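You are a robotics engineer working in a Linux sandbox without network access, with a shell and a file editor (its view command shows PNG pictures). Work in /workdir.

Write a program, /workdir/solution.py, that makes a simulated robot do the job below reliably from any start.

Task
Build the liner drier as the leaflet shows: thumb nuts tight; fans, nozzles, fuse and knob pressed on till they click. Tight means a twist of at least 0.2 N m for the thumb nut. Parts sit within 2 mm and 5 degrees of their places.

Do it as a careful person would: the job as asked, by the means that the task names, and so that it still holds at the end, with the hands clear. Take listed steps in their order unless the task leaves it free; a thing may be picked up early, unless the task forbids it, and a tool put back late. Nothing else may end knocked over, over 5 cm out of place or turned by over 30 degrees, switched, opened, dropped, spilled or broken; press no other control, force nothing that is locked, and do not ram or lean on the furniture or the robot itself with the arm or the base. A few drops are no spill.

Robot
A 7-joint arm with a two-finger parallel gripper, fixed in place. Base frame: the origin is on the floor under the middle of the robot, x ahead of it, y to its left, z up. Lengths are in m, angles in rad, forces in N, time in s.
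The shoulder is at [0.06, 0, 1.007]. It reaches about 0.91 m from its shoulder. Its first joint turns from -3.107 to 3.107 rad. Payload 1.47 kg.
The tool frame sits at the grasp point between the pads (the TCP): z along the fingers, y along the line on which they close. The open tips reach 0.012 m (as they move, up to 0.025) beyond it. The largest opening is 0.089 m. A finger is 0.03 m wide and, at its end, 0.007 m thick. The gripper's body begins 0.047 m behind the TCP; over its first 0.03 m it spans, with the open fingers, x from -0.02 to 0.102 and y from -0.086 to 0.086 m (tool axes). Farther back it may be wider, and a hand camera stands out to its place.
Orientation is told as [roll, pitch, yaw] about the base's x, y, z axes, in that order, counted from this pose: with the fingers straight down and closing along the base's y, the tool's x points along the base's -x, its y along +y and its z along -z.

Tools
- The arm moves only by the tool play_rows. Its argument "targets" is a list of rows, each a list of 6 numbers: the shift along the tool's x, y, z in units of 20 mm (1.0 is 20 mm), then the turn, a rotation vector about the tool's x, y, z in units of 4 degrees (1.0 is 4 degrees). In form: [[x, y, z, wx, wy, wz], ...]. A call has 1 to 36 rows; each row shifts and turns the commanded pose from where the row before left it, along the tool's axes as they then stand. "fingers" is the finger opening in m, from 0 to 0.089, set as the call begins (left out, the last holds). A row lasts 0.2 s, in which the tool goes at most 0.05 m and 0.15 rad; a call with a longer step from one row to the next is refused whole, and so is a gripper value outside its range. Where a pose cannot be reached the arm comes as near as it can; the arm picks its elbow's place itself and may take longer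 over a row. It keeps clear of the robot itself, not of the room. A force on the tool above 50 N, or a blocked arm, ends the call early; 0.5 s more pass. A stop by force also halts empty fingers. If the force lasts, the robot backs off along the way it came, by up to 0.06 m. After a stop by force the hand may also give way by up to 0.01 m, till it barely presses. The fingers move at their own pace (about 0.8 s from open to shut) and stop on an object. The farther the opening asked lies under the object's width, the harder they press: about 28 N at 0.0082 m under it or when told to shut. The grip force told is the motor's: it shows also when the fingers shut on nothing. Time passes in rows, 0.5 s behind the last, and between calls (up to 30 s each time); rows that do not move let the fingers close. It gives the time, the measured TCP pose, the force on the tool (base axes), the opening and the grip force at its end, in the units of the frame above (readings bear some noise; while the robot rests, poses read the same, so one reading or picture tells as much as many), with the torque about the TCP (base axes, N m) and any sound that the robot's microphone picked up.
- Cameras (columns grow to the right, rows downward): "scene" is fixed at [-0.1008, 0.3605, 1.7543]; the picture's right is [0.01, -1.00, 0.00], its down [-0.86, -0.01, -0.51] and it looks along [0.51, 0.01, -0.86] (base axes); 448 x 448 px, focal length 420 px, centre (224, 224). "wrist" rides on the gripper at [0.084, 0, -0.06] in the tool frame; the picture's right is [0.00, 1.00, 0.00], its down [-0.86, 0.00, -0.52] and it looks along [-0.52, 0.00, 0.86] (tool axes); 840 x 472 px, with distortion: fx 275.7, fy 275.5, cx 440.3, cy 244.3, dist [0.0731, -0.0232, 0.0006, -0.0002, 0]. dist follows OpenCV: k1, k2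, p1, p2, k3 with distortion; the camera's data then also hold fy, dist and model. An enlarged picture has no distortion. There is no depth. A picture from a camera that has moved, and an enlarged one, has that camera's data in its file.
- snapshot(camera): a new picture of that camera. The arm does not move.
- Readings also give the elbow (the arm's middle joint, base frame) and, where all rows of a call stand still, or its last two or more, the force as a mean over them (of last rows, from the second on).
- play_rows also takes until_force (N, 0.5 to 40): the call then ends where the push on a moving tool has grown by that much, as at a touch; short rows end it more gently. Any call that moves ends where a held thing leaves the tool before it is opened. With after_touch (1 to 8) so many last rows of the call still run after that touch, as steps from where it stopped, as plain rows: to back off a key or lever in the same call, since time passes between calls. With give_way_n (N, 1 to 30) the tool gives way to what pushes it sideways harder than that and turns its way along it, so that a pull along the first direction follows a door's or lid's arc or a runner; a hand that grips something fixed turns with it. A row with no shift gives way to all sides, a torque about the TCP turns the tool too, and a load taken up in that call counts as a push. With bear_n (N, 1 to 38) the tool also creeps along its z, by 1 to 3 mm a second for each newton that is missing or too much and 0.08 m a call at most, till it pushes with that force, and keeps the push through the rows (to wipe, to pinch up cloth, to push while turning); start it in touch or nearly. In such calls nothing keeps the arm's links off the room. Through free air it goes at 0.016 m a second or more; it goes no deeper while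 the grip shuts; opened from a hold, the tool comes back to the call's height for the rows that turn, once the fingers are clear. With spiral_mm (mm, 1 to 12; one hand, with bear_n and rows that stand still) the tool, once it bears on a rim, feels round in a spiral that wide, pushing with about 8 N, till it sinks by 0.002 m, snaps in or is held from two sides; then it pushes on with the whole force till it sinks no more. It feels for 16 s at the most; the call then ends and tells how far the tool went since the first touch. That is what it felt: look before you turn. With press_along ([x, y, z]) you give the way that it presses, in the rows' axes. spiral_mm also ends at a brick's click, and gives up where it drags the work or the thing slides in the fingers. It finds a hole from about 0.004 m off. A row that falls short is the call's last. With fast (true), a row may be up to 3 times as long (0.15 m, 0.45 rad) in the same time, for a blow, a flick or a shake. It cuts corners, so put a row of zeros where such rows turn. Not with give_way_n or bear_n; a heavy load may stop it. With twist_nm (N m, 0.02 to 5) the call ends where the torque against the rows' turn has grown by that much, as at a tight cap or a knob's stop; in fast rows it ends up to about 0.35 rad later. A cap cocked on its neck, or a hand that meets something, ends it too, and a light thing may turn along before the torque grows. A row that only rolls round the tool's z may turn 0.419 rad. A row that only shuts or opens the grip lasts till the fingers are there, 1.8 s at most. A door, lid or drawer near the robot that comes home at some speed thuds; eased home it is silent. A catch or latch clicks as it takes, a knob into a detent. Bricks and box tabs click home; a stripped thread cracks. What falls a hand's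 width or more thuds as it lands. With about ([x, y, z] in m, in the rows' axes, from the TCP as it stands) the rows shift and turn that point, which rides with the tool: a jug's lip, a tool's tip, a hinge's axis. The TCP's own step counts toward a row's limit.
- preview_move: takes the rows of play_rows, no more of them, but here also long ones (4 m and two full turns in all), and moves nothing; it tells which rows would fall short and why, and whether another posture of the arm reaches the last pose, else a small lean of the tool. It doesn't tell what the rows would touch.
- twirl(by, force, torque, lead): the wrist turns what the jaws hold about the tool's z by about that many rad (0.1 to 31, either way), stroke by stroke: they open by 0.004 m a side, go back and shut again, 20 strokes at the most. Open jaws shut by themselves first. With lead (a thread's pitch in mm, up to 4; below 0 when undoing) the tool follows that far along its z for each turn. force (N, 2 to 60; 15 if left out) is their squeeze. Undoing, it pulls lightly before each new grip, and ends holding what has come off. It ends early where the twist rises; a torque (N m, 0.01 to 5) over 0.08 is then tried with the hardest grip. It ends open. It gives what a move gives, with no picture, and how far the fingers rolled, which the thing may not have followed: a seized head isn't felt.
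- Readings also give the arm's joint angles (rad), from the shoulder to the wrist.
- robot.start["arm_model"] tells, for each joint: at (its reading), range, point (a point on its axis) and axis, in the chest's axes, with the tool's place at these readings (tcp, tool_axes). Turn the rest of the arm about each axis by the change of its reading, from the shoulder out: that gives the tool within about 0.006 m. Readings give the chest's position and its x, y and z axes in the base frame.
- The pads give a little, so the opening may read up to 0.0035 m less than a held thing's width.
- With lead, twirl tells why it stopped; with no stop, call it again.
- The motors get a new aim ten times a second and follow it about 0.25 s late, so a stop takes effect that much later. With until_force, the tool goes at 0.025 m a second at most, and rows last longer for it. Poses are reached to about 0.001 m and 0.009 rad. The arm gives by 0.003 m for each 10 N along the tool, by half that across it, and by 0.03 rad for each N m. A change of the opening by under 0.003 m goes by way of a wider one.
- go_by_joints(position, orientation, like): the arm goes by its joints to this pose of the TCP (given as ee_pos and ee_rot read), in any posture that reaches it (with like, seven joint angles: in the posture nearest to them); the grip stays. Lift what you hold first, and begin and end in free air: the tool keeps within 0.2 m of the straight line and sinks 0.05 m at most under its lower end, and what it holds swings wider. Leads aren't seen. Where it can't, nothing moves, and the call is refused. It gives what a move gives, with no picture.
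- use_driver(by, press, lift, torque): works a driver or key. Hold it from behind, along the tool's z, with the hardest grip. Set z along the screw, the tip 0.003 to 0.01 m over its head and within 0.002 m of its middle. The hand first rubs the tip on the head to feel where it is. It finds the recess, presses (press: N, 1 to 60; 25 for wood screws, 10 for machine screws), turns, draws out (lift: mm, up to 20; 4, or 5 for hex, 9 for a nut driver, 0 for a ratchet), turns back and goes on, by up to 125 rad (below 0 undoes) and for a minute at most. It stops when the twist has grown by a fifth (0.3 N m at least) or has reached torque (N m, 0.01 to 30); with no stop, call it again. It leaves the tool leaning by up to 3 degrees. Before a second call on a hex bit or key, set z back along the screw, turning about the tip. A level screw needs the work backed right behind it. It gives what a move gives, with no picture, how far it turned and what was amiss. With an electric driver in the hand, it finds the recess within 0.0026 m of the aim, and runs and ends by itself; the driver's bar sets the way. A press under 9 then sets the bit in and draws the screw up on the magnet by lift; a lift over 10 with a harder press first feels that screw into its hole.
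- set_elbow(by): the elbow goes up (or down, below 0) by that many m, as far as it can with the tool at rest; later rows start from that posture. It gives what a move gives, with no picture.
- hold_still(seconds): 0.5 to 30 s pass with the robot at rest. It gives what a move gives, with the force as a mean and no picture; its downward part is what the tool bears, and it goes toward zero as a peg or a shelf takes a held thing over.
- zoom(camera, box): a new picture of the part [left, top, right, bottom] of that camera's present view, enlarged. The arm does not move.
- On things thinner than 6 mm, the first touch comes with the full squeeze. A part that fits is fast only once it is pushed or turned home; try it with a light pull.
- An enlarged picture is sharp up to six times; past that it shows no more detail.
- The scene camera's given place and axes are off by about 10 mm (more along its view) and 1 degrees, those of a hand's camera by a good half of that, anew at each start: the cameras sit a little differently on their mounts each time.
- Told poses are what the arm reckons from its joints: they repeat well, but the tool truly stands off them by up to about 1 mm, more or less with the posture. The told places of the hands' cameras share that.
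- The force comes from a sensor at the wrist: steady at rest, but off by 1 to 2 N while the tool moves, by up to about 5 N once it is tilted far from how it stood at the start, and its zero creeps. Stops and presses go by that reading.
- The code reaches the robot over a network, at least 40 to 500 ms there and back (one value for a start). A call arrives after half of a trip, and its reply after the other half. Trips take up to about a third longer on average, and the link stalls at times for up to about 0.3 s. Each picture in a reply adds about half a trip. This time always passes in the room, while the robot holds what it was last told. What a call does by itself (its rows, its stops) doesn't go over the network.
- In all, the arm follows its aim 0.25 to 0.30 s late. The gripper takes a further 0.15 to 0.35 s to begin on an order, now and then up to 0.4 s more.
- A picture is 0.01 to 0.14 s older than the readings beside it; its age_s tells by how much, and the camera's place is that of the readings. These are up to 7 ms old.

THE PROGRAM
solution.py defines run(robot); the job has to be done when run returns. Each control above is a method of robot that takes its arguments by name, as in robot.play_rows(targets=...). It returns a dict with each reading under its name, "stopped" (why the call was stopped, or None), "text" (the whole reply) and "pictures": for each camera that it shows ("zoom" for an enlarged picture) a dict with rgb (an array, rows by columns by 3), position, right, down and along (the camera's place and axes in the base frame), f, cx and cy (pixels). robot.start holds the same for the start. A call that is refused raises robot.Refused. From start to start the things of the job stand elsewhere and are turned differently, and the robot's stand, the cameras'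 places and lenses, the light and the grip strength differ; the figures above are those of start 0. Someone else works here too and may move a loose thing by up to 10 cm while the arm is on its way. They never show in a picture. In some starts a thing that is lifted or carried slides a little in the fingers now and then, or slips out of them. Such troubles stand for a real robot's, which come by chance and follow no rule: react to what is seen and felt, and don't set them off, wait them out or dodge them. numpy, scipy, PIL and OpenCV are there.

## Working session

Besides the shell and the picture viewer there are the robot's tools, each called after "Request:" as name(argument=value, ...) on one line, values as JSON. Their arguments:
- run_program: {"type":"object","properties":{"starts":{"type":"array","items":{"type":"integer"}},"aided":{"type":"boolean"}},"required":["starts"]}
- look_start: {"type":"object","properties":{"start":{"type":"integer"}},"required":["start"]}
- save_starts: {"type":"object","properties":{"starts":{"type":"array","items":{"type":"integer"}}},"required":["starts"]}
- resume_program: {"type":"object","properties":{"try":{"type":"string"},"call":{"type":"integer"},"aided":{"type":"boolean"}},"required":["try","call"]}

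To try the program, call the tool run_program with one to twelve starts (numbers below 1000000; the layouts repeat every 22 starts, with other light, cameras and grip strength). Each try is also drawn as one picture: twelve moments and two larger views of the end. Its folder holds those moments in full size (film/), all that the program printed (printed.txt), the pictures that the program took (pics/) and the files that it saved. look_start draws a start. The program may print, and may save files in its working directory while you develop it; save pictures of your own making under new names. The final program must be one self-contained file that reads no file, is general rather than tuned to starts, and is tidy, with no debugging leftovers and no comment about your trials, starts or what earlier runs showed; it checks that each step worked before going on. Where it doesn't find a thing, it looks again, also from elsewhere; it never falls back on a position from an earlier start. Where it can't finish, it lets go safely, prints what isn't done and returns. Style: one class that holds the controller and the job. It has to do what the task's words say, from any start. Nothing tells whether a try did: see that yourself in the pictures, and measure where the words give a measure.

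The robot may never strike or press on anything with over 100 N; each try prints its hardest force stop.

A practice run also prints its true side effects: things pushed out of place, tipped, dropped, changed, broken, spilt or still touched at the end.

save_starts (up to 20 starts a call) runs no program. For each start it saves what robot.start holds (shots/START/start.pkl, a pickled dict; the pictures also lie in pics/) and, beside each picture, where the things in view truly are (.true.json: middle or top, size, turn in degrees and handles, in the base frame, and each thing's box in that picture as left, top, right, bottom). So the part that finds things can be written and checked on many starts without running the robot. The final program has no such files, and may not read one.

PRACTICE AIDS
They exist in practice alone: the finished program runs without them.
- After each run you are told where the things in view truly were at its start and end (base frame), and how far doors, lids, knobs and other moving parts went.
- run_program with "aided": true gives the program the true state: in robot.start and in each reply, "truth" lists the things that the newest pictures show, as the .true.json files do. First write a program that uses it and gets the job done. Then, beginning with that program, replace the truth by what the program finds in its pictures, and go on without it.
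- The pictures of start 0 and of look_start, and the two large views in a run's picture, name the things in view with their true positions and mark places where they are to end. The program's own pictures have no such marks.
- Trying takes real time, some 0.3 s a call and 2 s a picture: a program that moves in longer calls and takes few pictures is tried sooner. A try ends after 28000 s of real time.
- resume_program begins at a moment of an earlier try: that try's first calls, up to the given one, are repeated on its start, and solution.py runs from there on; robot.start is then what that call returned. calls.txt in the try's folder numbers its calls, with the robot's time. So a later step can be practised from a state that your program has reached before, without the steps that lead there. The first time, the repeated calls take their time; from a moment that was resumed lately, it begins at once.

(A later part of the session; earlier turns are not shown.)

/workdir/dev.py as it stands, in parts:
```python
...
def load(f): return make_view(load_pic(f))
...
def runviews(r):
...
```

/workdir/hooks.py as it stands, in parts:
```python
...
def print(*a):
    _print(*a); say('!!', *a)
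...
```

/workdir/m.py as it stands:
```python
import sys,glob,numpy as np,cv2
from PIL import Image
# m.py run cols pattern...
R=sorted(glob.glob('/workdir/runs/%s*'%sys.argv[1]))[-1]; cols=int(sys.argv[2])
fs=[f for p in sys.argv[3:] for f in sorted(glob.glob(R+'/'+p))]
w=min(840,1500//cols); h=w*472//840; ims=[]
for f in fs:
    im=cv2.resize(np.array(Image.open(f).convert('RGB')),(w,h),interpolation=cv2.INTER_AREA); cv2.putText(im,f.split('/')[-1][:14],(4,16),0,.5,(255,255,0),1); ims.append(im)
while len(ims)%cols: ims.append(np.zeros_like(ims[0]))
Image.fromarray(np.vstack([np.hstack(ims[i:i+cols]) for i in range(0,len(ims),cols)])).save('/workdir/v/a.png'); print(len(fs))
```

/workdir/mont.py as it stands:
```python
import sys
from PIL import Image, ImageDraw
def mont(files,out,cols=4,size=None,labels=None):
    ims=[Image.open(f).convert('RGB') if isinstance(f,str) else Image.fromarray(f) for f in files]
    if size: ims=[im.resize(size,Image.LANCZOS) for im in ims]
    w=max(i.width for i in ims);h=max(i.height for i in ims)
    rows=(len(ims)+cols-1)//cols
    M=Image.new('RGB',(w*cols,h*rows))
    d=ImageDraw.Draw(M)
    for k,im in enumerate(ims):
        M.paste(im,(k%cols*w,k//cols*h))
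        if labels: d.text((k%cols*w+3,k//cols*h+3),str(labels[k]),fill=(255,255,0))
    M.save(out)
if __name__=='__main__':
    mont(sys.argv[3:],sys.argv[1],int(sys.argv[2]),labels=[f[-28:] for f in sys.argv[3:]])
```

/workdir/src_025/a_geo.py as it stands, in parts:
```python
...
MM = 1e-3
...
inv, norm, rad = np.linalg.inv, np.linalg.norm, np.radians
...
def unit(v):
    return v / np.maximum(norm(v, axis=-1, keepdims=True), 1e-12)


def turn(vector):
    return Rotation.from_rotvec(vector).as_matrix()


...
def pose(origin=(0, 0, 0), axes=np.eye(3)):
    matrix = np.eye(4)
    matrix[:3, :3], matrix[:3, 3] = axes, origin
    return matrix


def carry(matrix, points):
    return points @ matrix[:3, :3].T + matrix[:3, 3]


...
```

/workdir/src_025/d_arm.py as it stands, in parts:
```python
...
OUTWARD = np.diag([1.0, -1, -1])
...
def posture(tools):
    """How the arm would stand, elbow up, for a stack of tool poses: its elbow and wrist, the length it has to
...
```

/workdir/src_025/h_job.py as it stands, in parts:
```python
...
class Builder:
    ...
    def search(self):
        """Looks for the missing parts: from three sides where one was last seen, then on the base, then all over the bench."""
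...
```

View /workdir/v/a.png

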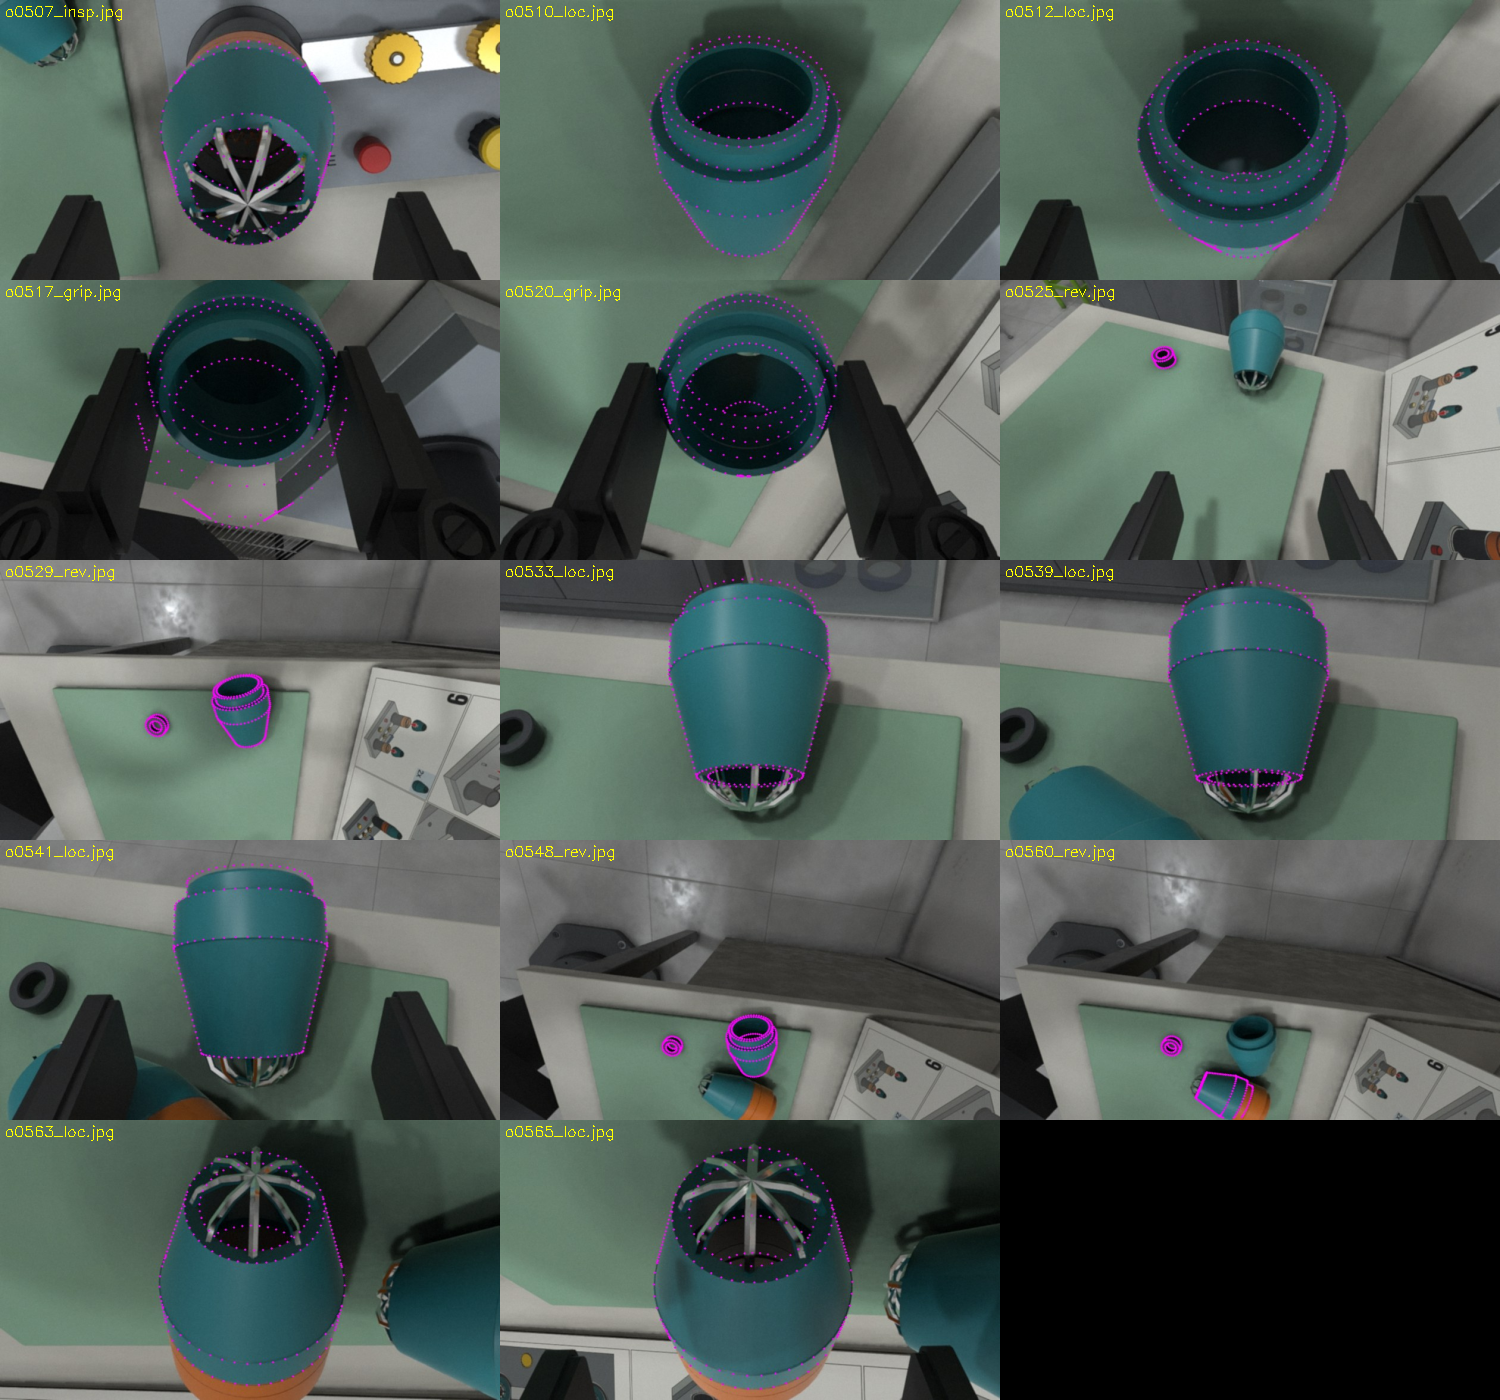

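```bash
cd /workdir && grep -E '^#(524|530|531|534|540|542|552|554) ' runs/025_start35/full.txt | sed 's/|.*|//' | cut -c1-250; cat > t40.py <<'E'
from dev import *
import gzip
st=pickle.load(open('shots/13/start.pkl','rb')); m=st['arm_model']; print(m.keys() if isinstance(m,dict) else type(m))
print(m)
s=pickle.load(gzip.open('runs/025_start35/state15.pkl')); print(s['site'][3]); print([carry(s['site'][3],np.array([x,0,.155])) for x in (-.1,.1)])
E
python3 t40.py; python3 - <<'E'
from PIL import Image
a=Image.open('/workdir/runs/025_start35/film/10_1446s.png'); print(a.size); a.save('/workdir/v/a.png')
E
```

```text
#524 play_ fingers=0.063 n16 p[387.9 468.7 833.7] F[-0.1 -0.5 0.4] w63.3 t1373.5 T[ 0.02 -0.06 -0.08] q[ 0.29  0.98  0.51  1.33  0.52  1.45 -2.2 ]
#530 play_ fingers=0.063 n17 p[337.7 500.4 831.8] F[0.2 -0.4 0.5] w62.8 t1391.3 T[ 0.02 -0.06 -0.09] q[ 0.26  1.01  0.66  1.43  0.5   1.34 -1.98]
#531 set_e by=0.15 n0 p[337.6 499.5 831.7] F[-0.2 -0.4 0.6] w62.8 t1392.5 T[ 0.01 -0.09 -0.11] q[ 0.43  0.93  0.39  1.42  0.71  1.43 -2.08]
#534 play_ n3 p[297.9 530.7 827.6] F[-1.2 0.6 -1.5] w62.8 mF {'the forearm leant on something, up to 52 N': ''} t1395.4 T[ 0.03  0.08 -0.03] q[ 0.49  0.9   0.41  1.49  0.78  1.33 -2.12]
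#540 play_ n3 p[286.7 525.6 809.4] F[-0.3 1.1 6.9] w63.3 t1412.9 T[-0.16  0.06 -0.1 ] q[ 0.79  0.83  0.03  1.53  0.99  1.41 -2.2 ]
#542 play_ until_force=5 n10 p[283.1 527.7 807.8] F[0.1 -0.5 0.4] w62.8 mF |row 3: touch t1414.8 T[ 0.02 -0.04 -0.09] q[ 0.82  0.83  0.    1.53  1.01  1.41 -2.21]
#552 play_ n3 p[291.4 529.3 803.3] F[0.5 -0.5 0.3] w62.8 t1436.9 T[ 0.02 -0.03 -0.07] q[ 0.69  1.    0.15  1.31  0.89  1.55 -2.01]
#554 play_ until_force=5 n10 p[268.5 537.9 795.3] F[0.2 -0.2 1. ] w62.8 mF |row 8: touch t1439.8 T[-0.01 -0.08 -0.07] q[ 0.71  1.    0.17  1.36  0.9   1.5  -2.01]
dict_keys(['at', 'range', 'point', 'axis', 'slides', 'tcp', 'tool_axes'])
{'at': [-0.66916, -0.23876, 0.14888, 2.07258, 0.03578, 1.30463, 2.60578], 'range': [[-3.05433, 3.05433], [-2.02458, 2.05949], [-3.05433, 3.05433], [-0.05236, 3.15905], [-3.05433, 3.05433], [-1.65806, 3.10669], [-3.05433, 3.05433]], 'point': [[0.06, 0.0, 0.0], [0.06, 0.0, 0.0], [0.0056, 0.043, 0.2847], [0.05, 0.0178, 0.297], [0.3535, -0.1583, 0.2819], [0.3535, -0.1583, 0.2819], [0.4189, -0.1971, 0.185]], 'axis': [[0.0, 0.0, 1.0], [0.6204, 0.7843, 0.0], [-0.1855, 0.1468, 0.9716], [0.5004, 0.8651, -0.0351], [0.8307, -0.4912, -0.2622], [0.5088, 0.8609, -0.0006], [0.0004, -0.001, -1.0]], 'slides': [False, False, False, False, False, False, False], 'tcp': [0.419, -0.1972, 0.0352], 'tool_axes': [[-1.0, -0.0021, -0.0004], [-0.0021, 1.0, -0.001], [0.0004, -0.001, -1.0]]}
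[[ 0.7067  0.7075 -0.      0.5024]
 [-0.7075  0.7067  0.0026  0.2184]
 [ 0.0019 -0.0018  1.      0.785 ]
 [ 0.      0.      0.      1.    ]]
[array([0.4317, 0.2895, 0.9398]), array([0.573 , 0.148 , 0.9402])]
(640, 400)
```

View /workdir/v/a.png

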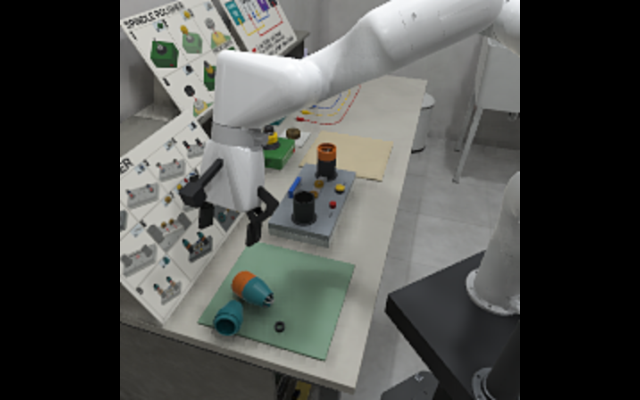

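```bash
cd /workdir && cat > t40.py <<'E'
from dev import *
import gzip
st=pickle.load(open('shots/13/start.pkl','rb')); m=st['arm_model']
def fk(q):
    T=np.eye(4); pts=[];ax=[]
    for i in range(7):
        p=carry(T,np.array(m['point'][i])); a=T[:3,:3]@np.array(m['axis'][i]); pts.append(p+Z*1.007); ax.append(a)
        T=pose(p)@pose(axes=turn(unit(a)*(q[i]-m['at'][i])))@pose(-p)@T
    tool=pose(carry(T,np.array(m['tcp']))+Z*1.007,T[:3,:3]@np.array(m['tool_axes']).T)
    return np.array(pts),np.array(ax),tool
if __name__=='__main__':
  top=np.array([0.4317,0.2895,0.94])
  for q in ([0.26,1.01,0.66,1.43,0.5,1.34,-1.98],[0.43,0.93,0.39,1.42,0.71,1.43,-2.08],[0.49,0.9,0.41,1.49,0.78,1.33,-2.12],[0.79,0.83,0.03,1.53,0.99,1.41,-2.2]):
    P,A,t=fk(q); a=posture(t[None])
    print('tcp',t[:3,3],'elbow',P[3],'model',a.elbow[0],'wrist',P[4],'model',a.wrist[0],'j7',P[6],'fore',A[4],'tw %.2f'%a.twist[0])
    s=np.linspace(-0.34,0.05,40)[:,None]*A[4]+P[4]; 
    T=top-Z*np.linspace(0,.1,11)[:,None]
    d=norm(s[:,None]-T,axis=2); i=np.unravel_index(d.argmin(),d.shape); print('  closest',d.min(),s[i[0]],T[i[1]],np.linspace(-0.34,0.05,40)[i[0]])
    s=np.linspace(0,1,20)[:,None]*(P[6]-P[4])+P[4]; d=norm(s[:,None]-T,axis=2); print('  link6',d.min())
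    s=np.linspace(0,.3,20)[:,None]*-t[:3,2]+t[:3,3]; d=norm(s[:,None]-T,axis=2); print('  hand',d.min())
E
python3 t40.py
```

```text
tcp [0.3366 0.5018 0.832 ] elbow [0.3129 0.1005 1.1278] model [0.2593 0.1688 1.1498] wrist [0.4965 0.3577 0.9746] model [0.4964 0.3696 0.9861] j7 [0.4597 0.4445 0.8953] fore [ 0.3609  0.7242 -0.5877] tw 0.97
  closest 0.08545575421371293 [0.4785 0.3215 1.004 ] [0.4317 0.2895 0.94  ] -0.050000000000000044
  link6 0.10025645631393565
  hand 0.15240182535651065
tcp [0.3382 0.4978 0.8286] elbow [0.2916 0.1281 1.1433] model [0.2606 0.1675 1.1496] wrist [0.4974 0.3594 0.9774] model [0.4978 0.3656 0.983 ] j7 [0.4611 0.4401 0.8918] fore [ 0.4498  0.6198 -0.6431] tw 0.97
  closest 0.09068464134269634 [0.4749 0.3284 1.0096] [0.4317 0.2895 0.94  ] -0.050000000000000044
  link6 0.10297023638838161
  hand 0.14889503244092644
tcp [0.3006 0.5309 0.8295] elbow [0.2791 0.1405 1.1515] model [0.2422 0.18   1.1587] wrist [0.4573 0.3871 0.9759] model [0.4578 0.3931 0.9814] j7 [0.4225 0.4697 0.8914] fore [ 0.3703  0.6478 -0.6658] tw 1.04
  closest 0.09532641196191376 [0.4388 0.3547 1.0092] [0.4317 0.2895 0.94  ] -0.050000000000000044
  link6 0.10707125999569966
  hand 0.15707817986921224
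tcp [0.2879 0.5265 0.8112] elbow [0.236  0.1798 1.1661] model [0.2333 0.1826 1.1659] wrist [0.4372 0.3975 0.9776] model [0.4375 0.3977 0.978 ] j7 [0.4066 0.4697 0.8827] fore [ 0.4744  0.5214 -0.7094] tw 1.01
  closest 0.10985884056199159 [0.423  0.3818 0.9989] [0.4317 0.2895 0.94  ] -0.030000000000000027
  link6 0.11446109226018801
  hand 0.15175971733835594
```

```bash
cd /workdir && for r in 016_start0 016_start10 017_start15 017_start19 020_start23 020_start33 020_start38 024_start29 025_start25 025_start27 025_start34 025_start35 025_start36 025_start39 025_start40 025_start46 025_start51 025_start52; do echo "## $r"; awk '/=== step 11/{f=1} /=== step 12/{f=0} f' runs/$r/log.txt | grep -E '^(plan|grip|SLID|put|!!|MOVED)' | sed -e 's/share //' -e 's/^grip \(0...\).*/g\1/' -e 's/put down.*/PD/' -e 's/^MOVED.*tilt/MOVED/'| tr '\n' ';' | sed 's/;plan/\nplan/g' | cut -c1-200 | head -8; echo; done
```

```text
## 016_start0
plan 4.07 grip [-0. -20. 33.] [51. -51. 79.] r0.53 lean 24;g0.72;g0.80;PD
plan 0.10 final grip [0. 0. 38.] [0. 0. 90.] r0.60 lean 0;g0.59;g0.59;

## 016_start10
plan 0.22 loose grip [-0. -19. 21.] [-0. -127. 127.] r0.50 lean 0
plan 0.25 loose grip [-0. -21. 21.] [-0. -127. 127.] r0.50 lean 0;g0.50;g0.56;PD
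plan 3.95 grip [0. 18. 35.] [-24. 24. 88.] r0.62 lean 60;g0.64;g0.61;PD
plan 0.05 final grip [0. 0. 38.] [0. 0. 90.] r0.49 lean 0;g0.56;g0.55;

## 017_start15
plan 0.23 loose grip [-0. -19. 21.] [-0. -127. 127.] r0.43 lean 0;g0.54;g0.53;PD
plan 4.55 grip [-0. -20. 36.] [51. -51. 79.] r0.67 lean 24;g0.65;g0.73;PD
plan 0.11 final grip [0. 0. 44.] [0. 0. 0.] r0.67 lean 0;g0.75;g0.68;

## 017_start19
plan 4.01 grip [-0. -20. 33.] [51. -51. 79.] r0.52 lean 24;g0.70;g0.73;PD
plan 4.15 grip [-0. -20. 33.] [51. -51. 79.] r0.58 lean 25;g0.72;SLID 0.78 [-2. -0. 9.8] [-0. 20.6 -0.1];!! filter: the part has swung in the fingers;g0.72;PD
plan 0.06 final grip [0. 0. 44.] [0. 0. 0.] r0.53 lean 0;MOVED 4.8
plan 3.98 grip [0. 20. 38.] [-27. 27. 87.] r0.53 lean 54;g0.55;g0.49;PD
plan 0.11 final grip [0. 0. 44.] [0. 0. 0.] r0.49 lean 0;g0.68;g0.69;

## 020_start23
plan 3.79 grip [-0. -18. 36.] [43. -43. 82.] r0.52 lean 31
plan 4.75 grip [-0. -20. 30.] [51. -51. 79.] r0.51 lean 24;g0.77;g0.75;PD
plan 4.74 grip [0. 20. 29.] [-27. 27. 87.] r0.61 lean 54;g0.55;SLID 0.58 [-4.4 0.7 0.6] [-0.1 -9.9 -0.3];PD
plan 0.12 final grip [0. 0. 44.] [0. 0. 0.] r0.61 lean 0;g0.70;g0.68;

## 020_start33
plan 3.57 grip [-0. -16. 35.] [47. -47. 81.] r0.51 lean 24
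plan 4.75 grip [-0. -20. 33.] [51. -51. 79.] r0.51 lean 24;SLID 0.29 [-4.8 0.1 -4. ] [-0.8 -12.6 -0.7];!! filter: the part has slipped out of the fingers
plan 3.85 grip [-0. -17. 36.] [51. -51. 79.] r0.55 lean 20;g0.68;SLID 0.75 [-1.4 -0.1 8.1] [-0.1 20.5 -0.3];!! filter: the part has swung in the fingers;g0.65;PD
plan 0.05 final grip [0. 0. 44.] [0. 0. 0.] r0.51 lean 0;MOVED 0.0
plan 3.77 final grip [0. 14. 46.] [-12. 12. 89.] r0.50 lean 55;g0.66;g0.57;

## 020_start38
plan 3.98 grip [-0. -20. 33.] [51. -51. 79.] r0.51 lean 24;g0.64;g0.73;PD
plan 0.08 final grip [0. 0. 38.] [0. 0. 90.] r0.49 lean 0;g0.58;g0.57;

## 024_start29
plan 4.63 grip [-0. -20. 33.] [51. -51. 79.] r0.55 lean 25;g0.70;g0.76;PD
plan 0.10 final grip [0. 0. 38.] [0. 0. 90.] r0.52 lean 0;g0.59;g0.58;

## 025_start25
plan 4.52 grip [-0. -20. 33.] [51. -51. 79.] r0.52 lean 24;g0.70;g0.73;PD
plan 4.11 grip [0. 20. 38.] [-27. 27. 87.] r0.60 lean 54;g0.66;g0.64;PD
plan 0.05 final grip [0. 0. 38.] [0. 0. 90.] r0.49 lean 0;g0.61;g0.59;PD
plan 0.05 final grip [0. 0. 38.] [0. 0. 90.] r0.60 lean 0;g0.62;g0.59;

## 025_start27
plan 4.04 grip [-0. -20. 33.] [51. -51. 79.] r0.59 lean 24;g0.70;SLID 0.74 [4. 0.1 6.7] [0.3 22.2 -0.5];!! filter: the part has swung in the fingers;g0.78;PD
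plan 0.08 final grip [0. 0. 38.] [0. 0. 90.] r0.50 lean 0;MOVED 15.3
plan 0.29 final grip [0. 0. 38.] [0. 0. 90.] r0.51 lean 15;MOVED 35.6
plan 0.94 final grip [-0. -6. 41.] [0. 0. 90.] r0.51 lean 35;MOVED 56.3
plan 1.90 final grip [0. 0. 38.] [0. 0. 90.] r0.51 lean 56;MOVED 44.7
plan 1.24 final grip [0. 0. 44.] [0. 0. 0.] r0.51 lean 44;MOVED 44.7
plan 3.22 grip [-0. -17. 33.] [51. -51. 79.] r0.50 lean 20;SLID 0.84 [5.6 0.3 1.9] [0.4 22.8 0.6];SLID 0.77 [-3.2 -0. 6.6] [0.1 0.3 -0.1];PD
plan 0.08 final grip [0. 0. 38.] [0. 0. 90.] r0.50 lean 0;MOVED 0.0

## 025_start34
plan 0.39 loose grip [8. -20. 21.] [-0. -127. 127.] r0.45 lean 0;g0.51;g0.48;PD
plan 4.29 grip [-0. -20. 33.] [51. -51. 79.] r0.60 lean 25;g0.74;g0.75;PD
plan 4.29 grip [-0. -20. 33.] [51. -51. 79.] r0.60 lean 24;g0.76;SLID 0.74 [2.5 0.1 6.4] [0.5 21.3 0. ];!! filter: the part has swung in the fingers;g0.73;PD
plan 0.08 final grip [0. 0. 38.] [0. 0. 90.] r0.53 lean 0;MOVED 14.8
plan 0.30 final grip [0. 0. 38.] [0. 0. 90.] r0.54 lean 14;MOVED 36.8
plan 0.97 final grip [0. 0. 44.] [0. 0. 0.] r0.54 lean 36;MOVED 89.4
plan 0.25 loose grip [-0. -23. 21.] [-0. -127. 127.] r0.52 lean 0;g0.55;g0.48;PD
plan 4.29 grip [-0. -20. 33.] [51. -51. 79.] r0.60 lean 24;g0.76;SLID 0.79 [4.1 0.1 5.7] [0.1 21.8 0.3];!! filter: the part has swung in the fingers;g0.81;PD

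## 025_start35
plan 4.03 grip [-0. -20. 33.] [51. -51. 79.] r0.40 lean 24;SLID 0.89 [11.2 0.2 14. ] [0.2 25.1 0.2];g0.83;PD
plan 0.09 final grip [0. 0. 38.] [0. 0. 90.] r0.54 lean 0;MOVED 24.1
plan 0.56 final grip [0. 0. 38.] [0. 0. 90.] r0.54 lean 24
plan 3.91 grip [0. 20. 38.] [-27. 27. 87.] r0.54 lean 52;g0.53;g0.50;PD
plan 0.05 final grip [0. 0. 38.] [0. 0. 90.] r0.40 lean 0;g0.59;g0.58;PD
plan 0.05 final grip [0. 0. 38.] [0. 0. 90.] r0.54 lean 0;g0.54;g0.55;

## 025_start36
plan 0.21 loose grip [-0. -19. 21.] [-0. -127. 127.] r0.48 lean 0;g0.55;g0.46;PD
plan 4.14 grip [-0. -20. 33.] [51. -51. 79.] r0.63 lean 25;g0.78;g0.79;PD
plan 0.11 final grip [0. 0. 38.] [0. 0. 90.] r0.51 lean 0;g0.58;g0.57;

## 025_start39
plan 4.65 grip [-0. -20. 36.] [51. -51. 79.] r0.52 lean 24;g0.75;g0.73;PD
plan 0.11 final grip [0. 0. 44.] [0. 0. 0.] r0.47 lean 0;g0.66;g0.63;PD
plan 0.11 final grip [0. 0. 44.] [0. 0. 0.] r0.62 lean 0;g0.71;SLID 0.78 [-1.3 0.2 3.1] [-0.6 1.6 -0.7];g0.71;g0.73;g0.59;

## 025_start40
plan 4.64 grip [-0. -20. 33.] [51. -51. 79.] r0.51 lean 24;g0.75;g0.75;PD
plan 4.52 grip [0. 18. 26.] [-24. 24. 88.] r0.63 lean 59;g0.59;g0.51;PD
plan 0.10 final grip [0. 0. 38.] [0. 0. 90.] r0.63 lean 0;g0.59;SLID 0.55 [-1.8 1. 3.5] [0.3 -0.2 0.2];

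## 025_start46
plan 4.01 grip [-0. -20. 33.] [51. -51. 79.] r0.45 lean 24;g0.72;SLID 0.87 [1.7 -0. 9.3] [-0.3 22.9 0.1];!! filter: the part has swung in the fingers;g0.83;PD
plan 0.07 final grip [0. 0. 44.] [0. 0. 0.] r0.54 lean 0;MOVED 0.0
plan 4.72 grip [-0. -20. 30.] [51. -51. 79.] r0.52 lean 25;g0.76;g0.77;PD
plan 0.06 final grip [0. 0. 44.] [0. 0. 0.] r0.45 lean 0;g0.69;g0.66;

## 025_start51
plan 4.63 grip [-0. -20. 33.] [51. -51. 79.] r0.55 lean 25;g0.79;g0.80;PD
plan 0.10 final grip [0. 0. 38.] [0. 0. 90.] r0.52 lean 0;g0.63;g0.57;

## 025_start52
plan 0.26 loose grip [0. 19. 21.] [-90. 0. 0.] r0.39 lean 0;g0.51;g0.55;PD
plan 3.98 grip [0. 18. 35.] [-24. 24. 88.] r0.61 lean 59;g0.63;g0.50;PD
plan 0.08 final grip [0. 0. 44.] [0. 0. 0.] r0.44 lean 0;g0.73;g0.64;
```

```bash
cd /workdir && ./R 025_start34 345 382 70; python3 m.py 025_start34 3 'o034[6-9]*.jpg' 'o03[5-9]*.jpg'
```

```text
#345 play_ n4 p[353.2 514.4 825.6] F[-0.2 0.5 -0.4] w50.8 t875.6
   put down 345
   plan 4.29 grip [-0. -20. 33.] [51. -51. 79.] r0.60 lean 25
#346 play_ fingers=0.079 n22 p[306.3 549.8 872.8] F[0.3 0.2 0.7] w78.9 t881.4
   locate share 0.81 [-1.65 -0.6 2.02] [-2. -0.6 0.2] tilt 92.0
#349 play_ n3 p[332.2 536.8 820.4] F[0.2 0. 0.7] w78.9 t883.5
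   locate share 0.85 [0.01 -0.44 -0.38] [0.2 0.1 -0.1] tilt 91.8
#351 play_ until_force=5 n10 p[348.5 528.1 777.7] F[0.1 0.2 0.7] w78.9 t886.6
#352 play_ until_force=5 n4 p[349.4 526.1 774.8] F[0. 0. 0.5] w78.9 t888.0
#353 play_ fingers=0 n1 p[349.2 526.9 775. ] F[0.2 0. 0.7] w69.9 t890.0
#354 play_ n4 p[349.3 526.5 825.3] F[0.3 -0.1 0.5] w69.9 t891.5
   grip share 0.74 [-0.9 -0.2 -0.2] [-0.1 -0.8 -0.2]
#356 play_ n7 p[346.3 528.3 804.3] F[0.1 -0.1 1. ] w69.9 t894.3
   grip share 0.75 [0.1 -0.3 0.6] [-0.3 0. -0.5]
#358 play_ until_force=4 n7 p[346. 528.5 778.6] F[0.1 0. 0.5] w69.9 t896.9
#359 play_ until_force=3 n5 p[346. 527.8 775.2] F[0. 0. 0.9] w69.9 mF |row 5: touch t898.8
#360 play_ fingers=0.079 n1 p[346.1 527.8 775.2] F[0.3 0. 0.4] w78.9 t900.0
#361 play_ n4 p[328.9 538.1 820.9] F[0.3 0.1 0.4] w78.9 t901.5
   put down 361
   plan 4.29 grip [-0. -20. 33.] [51. -51. 79.] r0.60 lean 24
#362 play_ fingers=0.079 n8 p[305.2 549.6 873.8] F[0.4 -0.1 0.5] w78.9 t904.6
   locate share 0.80 [1.02 0.81 0.09] [2.1 0.4 -0.2] tilt 87.9
#365 play_ n3 p[330.9 537.7 819.6] F[0.4 0.1 0.8] w78.9 t906.7
   locate share 0.86 [-0.27 -0.25 0.15] [-0.3 0.2 0.2] tilt 88.2
#367 play_ until_force=5 n10 p[345.4 527.8 778.6] F[0.5 0. 0.6] w78.9 t909.9
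#368 play_ until_force=5 n5 p[346.4 527.2 774.4] F[0.3 -0.2 0.6] w78.9 t911.5
#369 play_ fingers=0 n1 p[346.3 527.2 774.6] F[0.4 -0.2 0.5] w69.9 t913.6
#370 play_ n4 p[346.8 527.5 824.3] F[0.1 0.1 0.3] w69.9 t915.0
   grip share 0.76 [-0.8 -0.2 -1.3] [-0.6 -0.9 -0.3]
#372 play_ n29 p[593.1 25.6 809.2] F[0. 1.2 -2.9] w69.9 t922.5
   SLID share 0.74 [2.5 0.1 6.4] [0.5 21.3 0. ]
   !! filter: the part has swung in the fingers
#374 play_ n17 p[596.4 33.8 819.8] F[-0.6 1.3 -2.3] w69.9 t927.5
   grip share 0.73 [-0.2 0.2 0.4] [0.3 -0.2 -0.2]
#376 play_ until_force=4 n7 p[595. 33.2 793.6] F[-0.7 1.3 -2.3] w69.9 t930.1
#377 play_ until_force=3 n6 p[595.1 33.3 788.6] F[-0.9 1.3 -2.3] w69.9 t932.0
#378 play_ fingers=0.079 n1 p[595. 33.4 788.6] F[-0.9 1.2 -2.3] w78.9 t933.2
#379 play_ n4 p[614.9 4.6 823.8] F[-0.9 1. -2.1] w78.9 t934.7
   put down 379
   plan 0.08 final grip [0. 0. 38.] [0. 0. 90.] r0.53 lean 0
#380 play_ fingers=0.079 n36 p[590.1 42.7 894.3] F[-0.4 0.6 -0.2] w78.9 t942.8
#381 play_ fingers=0.079 n3 p[588.8 43.7 896.7] F[-0.2 0.5 -0.3] w78.9 t944.0
   MOVED share 0.31 [3.99 2.78 3.47] [14.8 -0.6 -0.6] tilt 14.8
   plan 0.30 final grip [0. 0. 38.] [0. 0. 90.] r0.54 lean 14
15
```

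View /workdir/v/a.png

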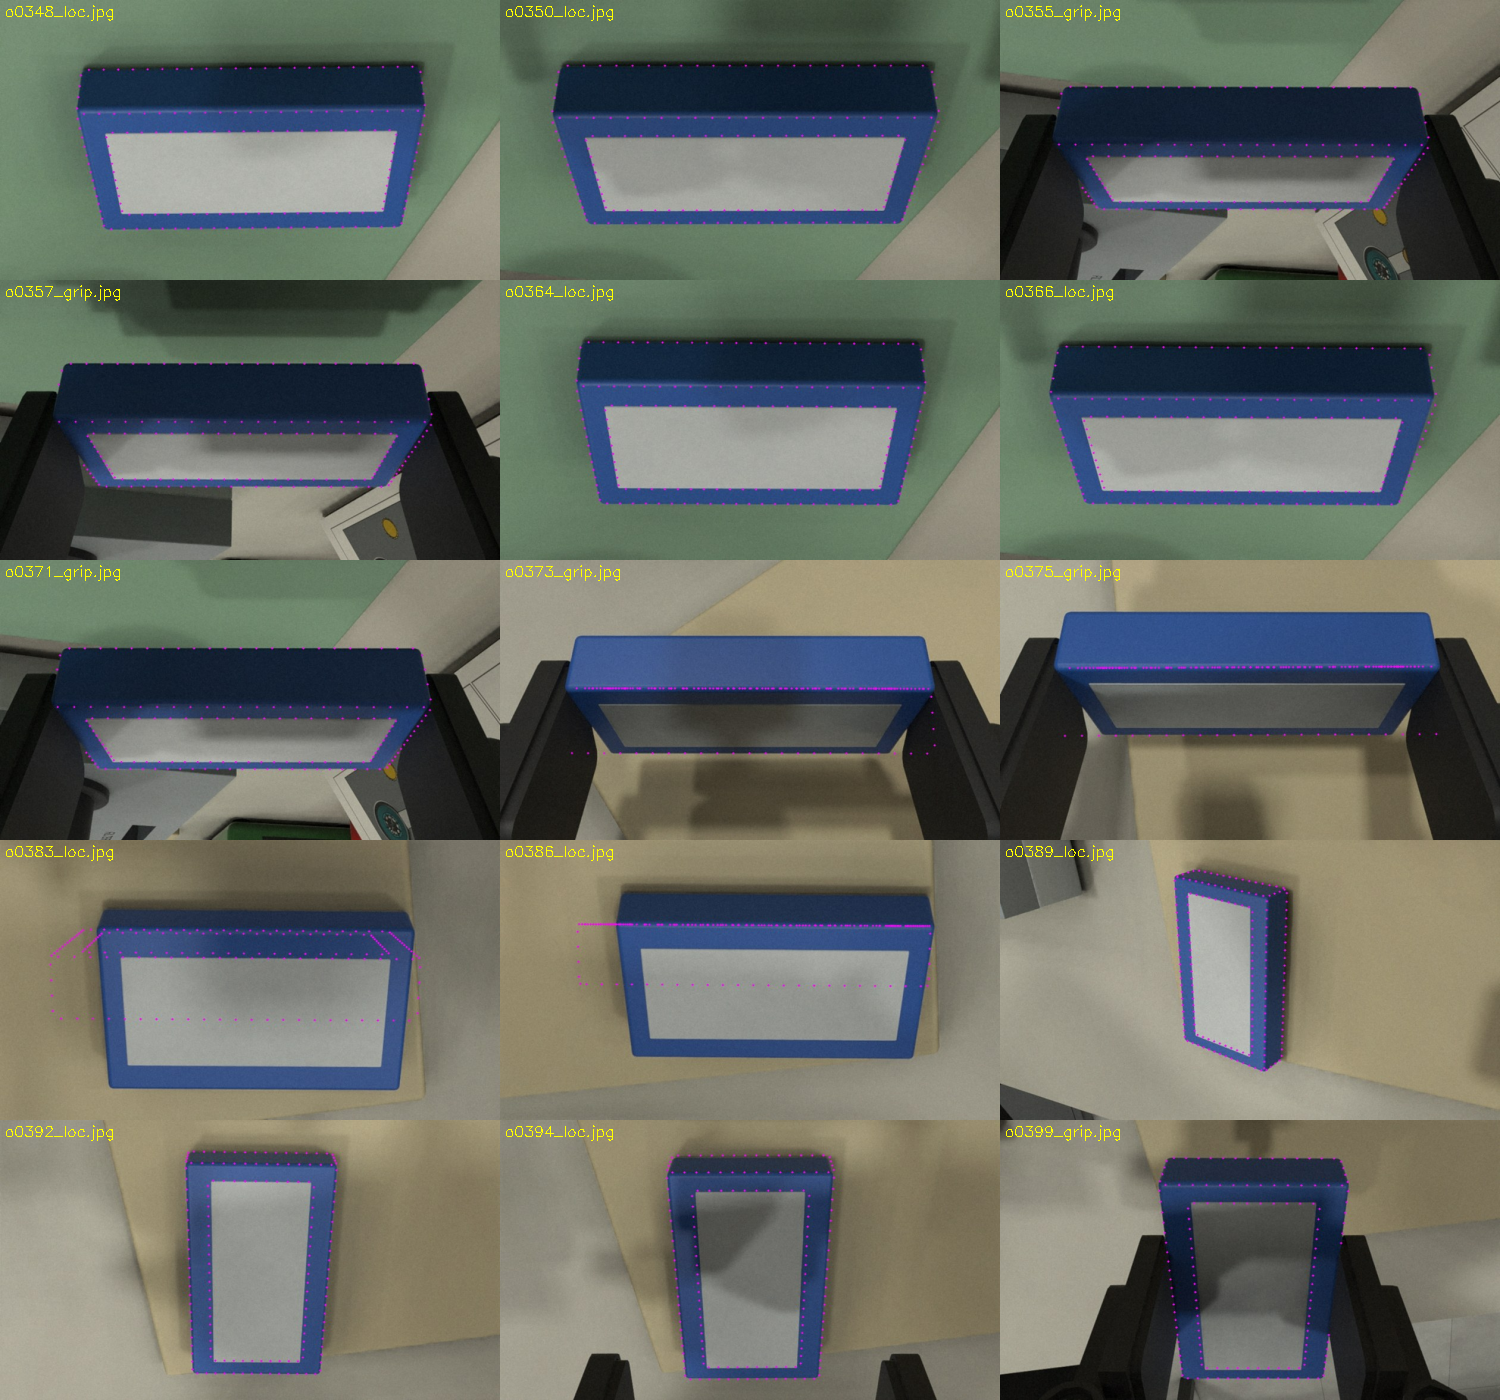

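```bash
cd /workdir; ./R 025_start28 50 70 40; ls runs/025_start28/film; python3 m.py 025_start28 3 'o005*.jpg' 'o006*.jpg' 'film/0[4-7]*'
```

```text
#51 play_ fingers=0.037 n9 p[259. 292.8 896.7] F[0.2 0. -0.3] w36.7 t122.0
   locate share 0.72 [0.02 -0.27 -0.02] [-0. 0. -0.] tilt 0.0
#54 play_ n3 p[257.2 293.2 837.1] F[-0.1 -0.3 0.1] w36.7 t124.5
   locate share 0.79 [-0.05 -0.15 0.03] [-0. 0. 0.] tilt 0.0
#56 play_ until_force=5 n10 p[258.4 292.8 790.7] F[0.1 0. 0. ] w36.7 t127.8
#57 play_ until_force=5 n4 p[258.3 292.7 787.6] F[0.1 0. -0.1] w36.7 t129.2
#58 play_ fingers=0 n1 p[258.3 292.7 787.7] F[0.2 0. 0.3] w28.0 t130.6
#59 play_ n4 p[258. 292.8 838.2] F[0. 0. -0.7] w28.0 t132.0
   grip share 0.72 [0.2 0.3 -0.5] [0.1 0.1 0. ]
#61 play_ n14 p[333.6 287.1 881.2] F[2.2 -2.7 -0.3] w0.0 mF |row 8: the held thing left the tool|{'heard': 'thud'} t134.8
   !! motor: the part has slipped out of the fingers
#62 play_ fingers=0.089 n9 p[270.2 224.8 989.9] F[0. 0.1 -0.1] w88.7 t138.4
#63 set_e by=0.15 n0 p[270.6 224.4 989.9] F[0.1 0.1 -0.1] w88.7 t139.5
#65 play_ fingers=0.089 n8 p[353.6 306. 985. ] F[0.1 -0.2 -0.1] w88.7 t142.0
   review 66 gone [] new [] missing ['motor']
#67 play_ fingers=0.089 n11 p[375.7 215.1 973.3] F[0. 0. -0.2] w88.7 t147.3
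   review 68 gone [] new [] missing ['motor']
   ASTRAY motor None
#69 play_ fingers=0.089 n10 p[364.3 235.8 1005.5] F[-0.1 0. -0.3] w88.7 t180.1
00_0s.png
01_14s.png
02_30s.png
03_45s.png
04_91s.png
05_106s.png
06_125s.png
07_140s.png
08_180s.png
09_213s.png
10_257s.png
11_277s.png
10
```

View /workdir/v/a.png

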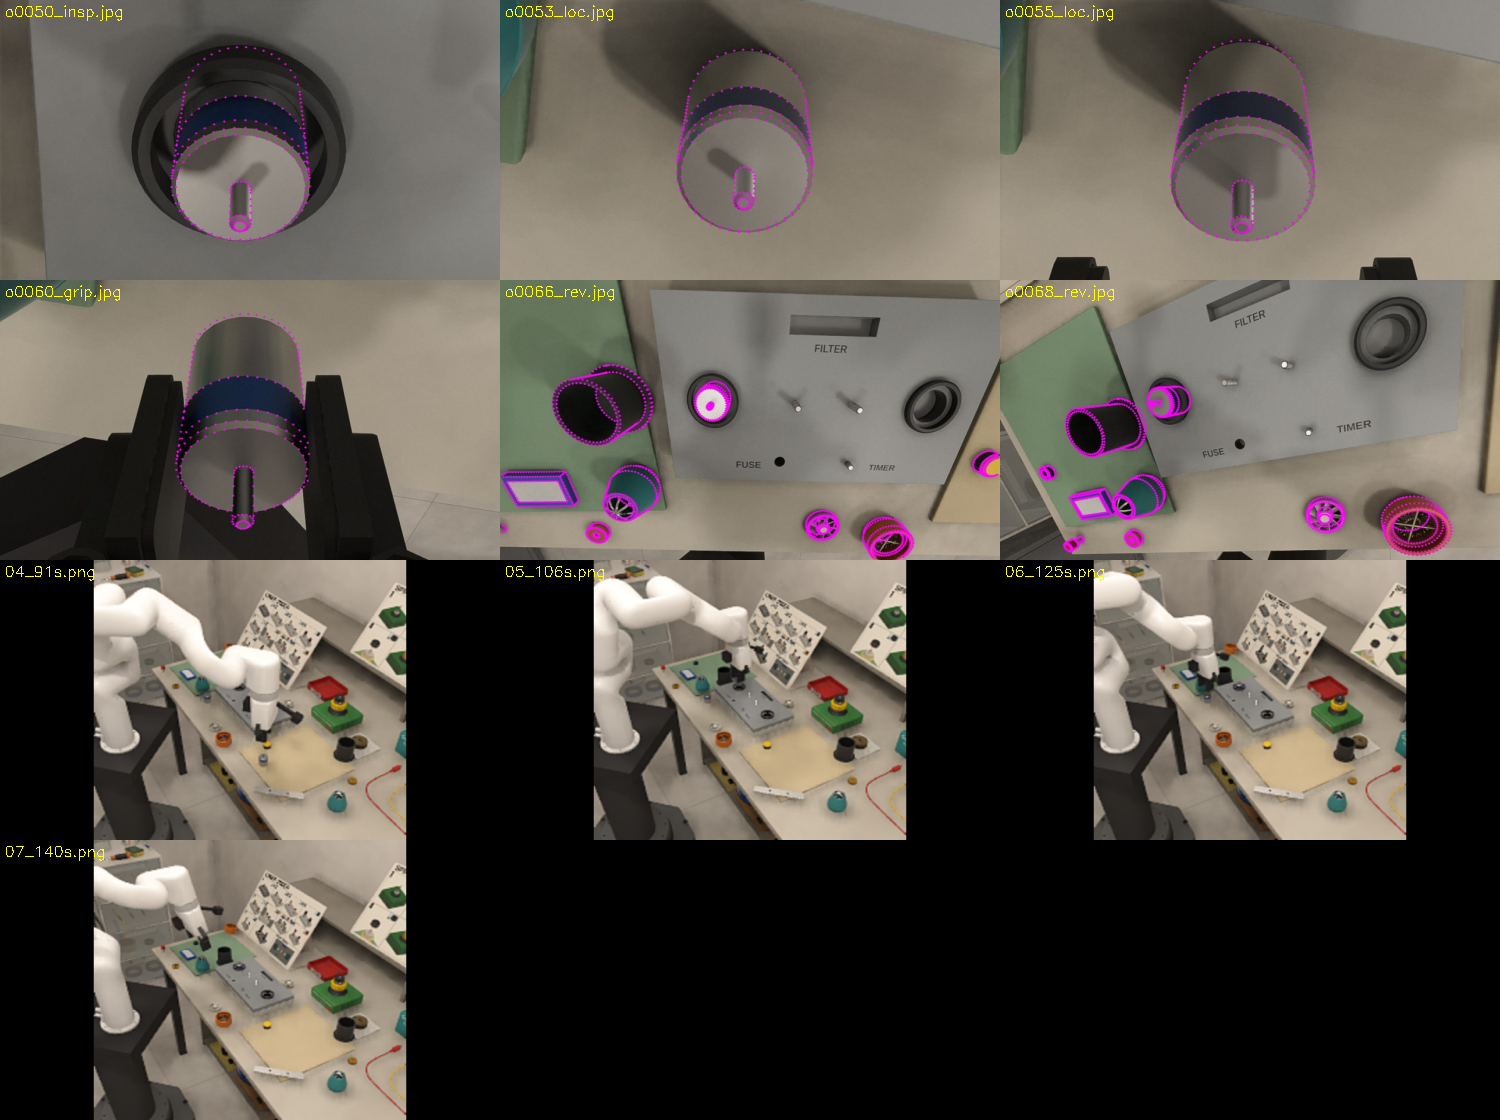

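```bash
cd /workdir && ls runs/025_start34/pics | sed -n '1,6p;300,306p'; sed -n '368,376p' runs/025_start34/calls.txt | cut -c1-200; cat runs/025_start34/pics/$(ls runs/025_start34/pics | grep json | sed -n 100p) | tr -d ' \n' | cut -c1-600; echo; cat t15.py; sed -n 60,100p dev.py
```

```text
000_scene.json
000_scene.png
000_wrist.json
000_wrist.png
004_zoom.json
004_zoom.png
482_zoom.png
483_zoom.json
483_zoom.png
485_zoom.json
485_zoom.png
490_zoom.json
490_zoom.png
368 911.5 s play_rows
369 913.6 s play_rows
370 915.0 s play_rows
371 915.1 s zoom
372 922.5 s play_rows
373 922.6 s zoom
374 927.5 s play_rows
375 927.5 s zoom
376 930.1 s play_rows
{"position":[0.4122,0.2914,0.9072],"right":[0.6711,0.7413,0.0021],"down":[0.6309,-0.5726,0.5235],"along":[0.3893,-0.3501,-0.852],"f":1129.4,"cx":422.9,"cy":-16.5,"age_s":0.05}

from dev import *
FR=pickle.load(open('v/frames.pkl','rb'))
for n in map(int,sys.argv[1:]):
    d=getc(n); V=d['views']; cast=np.median([cast_of(w.rgb) for w in V],0)
    for v in V: v.cast=cast
    tr=truths(d['truth']); t0=time.time()
    site=survey_site(V,d['bench']); stand_base(site,d['B']); t1=time.time()
    P=find_parts(site,V,{k.name:k.count for k in KINDS},[],shifted(site.bench,Z*.004),(-0.5,0.7),(-0.22,0.28))
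    out=[]
    for k in KINDS:
        o=[]
        for p in P:
            if p.kind is k:
                c=carry(p.pose,k.form.middle); e,tt=min([(norm(c-t['centre'])*1000,t['tilt']) for kk,t in tr if kk is k],default=(-1,0))
                ti=np.degrees(angle_between(p.pose[:3,2],Z))
                o.append('%.2f'%p.share+(' e%d'%e if e>3 else '')+(' %d°/%d'%(ti,tt) if abs(ti-tt)>4 else ''))
        out.append(k.name[:3]+':'+','.join(o)+(' MISSING' if len(o)<k.count else ''))
    print(n,'t%.0f+%.0f'%(t1-t0,time.time()-t1),'b',((site.bench-FR[n])[:2,3]*1000).round(0),[(carry(inv(site.bench),p[:3,3])[:2]*1000).round(0).tolist() for f,p in site.tall],*out)
    pickle.dump((site.bench,site.bare_floor,site.bare_fixed,[(p.kind.name,p.pose,p.share) for p in P]),open('v/parts%d.pkl'%n,'wb'))
def get(n): return pickle.load(open(datasets()[n],'rb'))
def getc(n):
    d=get(n); E,B=pickle.load(open('/workdir/v/cal.pkl','rb'))[n]
    for v in d['views']+d['cal']+[d['fing']]: v.camera=v.told@E
    d['B']=B; d['E']=E
    return d
def tile(ims,cols,w=840,h=472,out='/workdir/v/a.png'):
    ims=[cv2.resize(i,(w,h),interpolation=cv2.INTER_AREA) if i.shape[:2]!=(h,w) else i for i in ims]
    while len(ims)%cols: ims.append(np.zeros_like(ims[0]))
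    Image.fromarray(np.vstack([np.hstack(ims[i:i+cols]) for i in range(0,len(ims),cols)])).save(out)
def wire(view,bodies,img=None,up=1,col=(255,0,255)):
    im=view.rgb.copy() if img is None else img
    if up!=1 and img is None: im=cv2.resize(im,None,fx=up,fy=up,interpolation=cv2.INTER_CUBIC)
    for form,place in bodies:
        e=visible_edges(form,place,view)
        for p in (project(view,carry(place,e[:,:3]))[0]+.5)*up-.5: cv2.circle(im,(int(p[0]*16),int(p[1]*16)),14,col,-1,cv2.LINE_AA,4)
    return im
if os.path.exists('/workdir/v/a.png') and 'runs' not in os.getcwd(): os.remove('/workdir/v/a.png')
TN={'fan motor':MOTOR,'fan':FAN,'air duct':DUCT,'clamp bar':BAR,'thumb nut':NUT,'timer knob':KNOB,'fuse carrier':FUSE,'air filter':FILTER,'heater barrel':BARREL,'nozzle':NOZZLE}
def truths(T): return [(TN[t['name']],t) for t in T if t['name'] in TN]
import gzip
def runviews(r):
    R=sorted(glob.glob('/workdir/runs/%s*'%r))[-1]; st=pickle.load(gzip.open(sorted(glob.glob(R+'/state*'))[-1]))
    calls=[int(l.split()[0]) for l in open(R+'/calls.txt') if 'zoom' in l]; fs=sorted(glob.glob(R+'/pics/*zoom*.png'),key=lambda f:int(os.path.basename(f).split('_')[0]))
    calls=calls[len(calls)-len(fs):]
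    class V:
        def __getitem__(s,n):
            v=load(fs[calls.index(n)]); v.camera=v.told@st['correction']; v.cast=st['cast']; v.tool=v.told@inv(st['mount']); return v
    return V(),st
```

```bash
cd /workdir && cat > t41.py <<'E'
# collect in-hand measurement cases
from dev import *
import re
cases=[]
for R in sorted(glob.glob('runs/025_*'))+sorted(glob.glob('runs/020_*'))+['runs/017_start19','runs/016_start0']:
    r=os.path.basename(R)
    if not glob.glob(R+'/state*'): continue
    V,st=runviews(r)
    nums=[int(os.path.basename(f)[1:5]) for f in sorted(glob.glob(R+'/o*_grip.jpg'))]; k=0
    for l in open(R+'/full.txt'):
        l=l.strip()
        if l.startswith('=== step'): i=int(l.split()[2])
        elif l.startswith('#'): w=float(re.search(r' w([\d.]+)',l)[1])*MM
        elif l.startswith('plan ') and 'grip' in l:
            a,b=re.findall(r'\[(.*?)\]',l); g=pose(np.array(a.split(),float)*MM,turn(rad(np.array(b.split(),float)))@OUTWARD); loose='loose' in l; first=True
        elif l.startswith(('grip ','SLID ')):
            if k>=len(nums): break
            n=nums[k]; k+=1
            cases.append(dict(run=r,n=n,step=i,w=w,grip=g,loose=loose,log=l,first=first)); first=False
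    print(r,k,len(nums))
pickle.dump(cases,open('v/gripcases.pkl','wb'))
E
python3 t41.py
```

```text
025_start25 41 41
025_start27 45 45
025_start28 3 3
025_start34 47 47
025_start35 47 47
025_start36 37 37
025_start39 42 42
025_start40 47 47
025_start46 39 39
025_start51 50 50
025_start52 41 41
020_start23 45 45
020_start29 5 5
020_start33 41 41
020_start38 39 39
017_start19 46 46
016_start0 43 43
```

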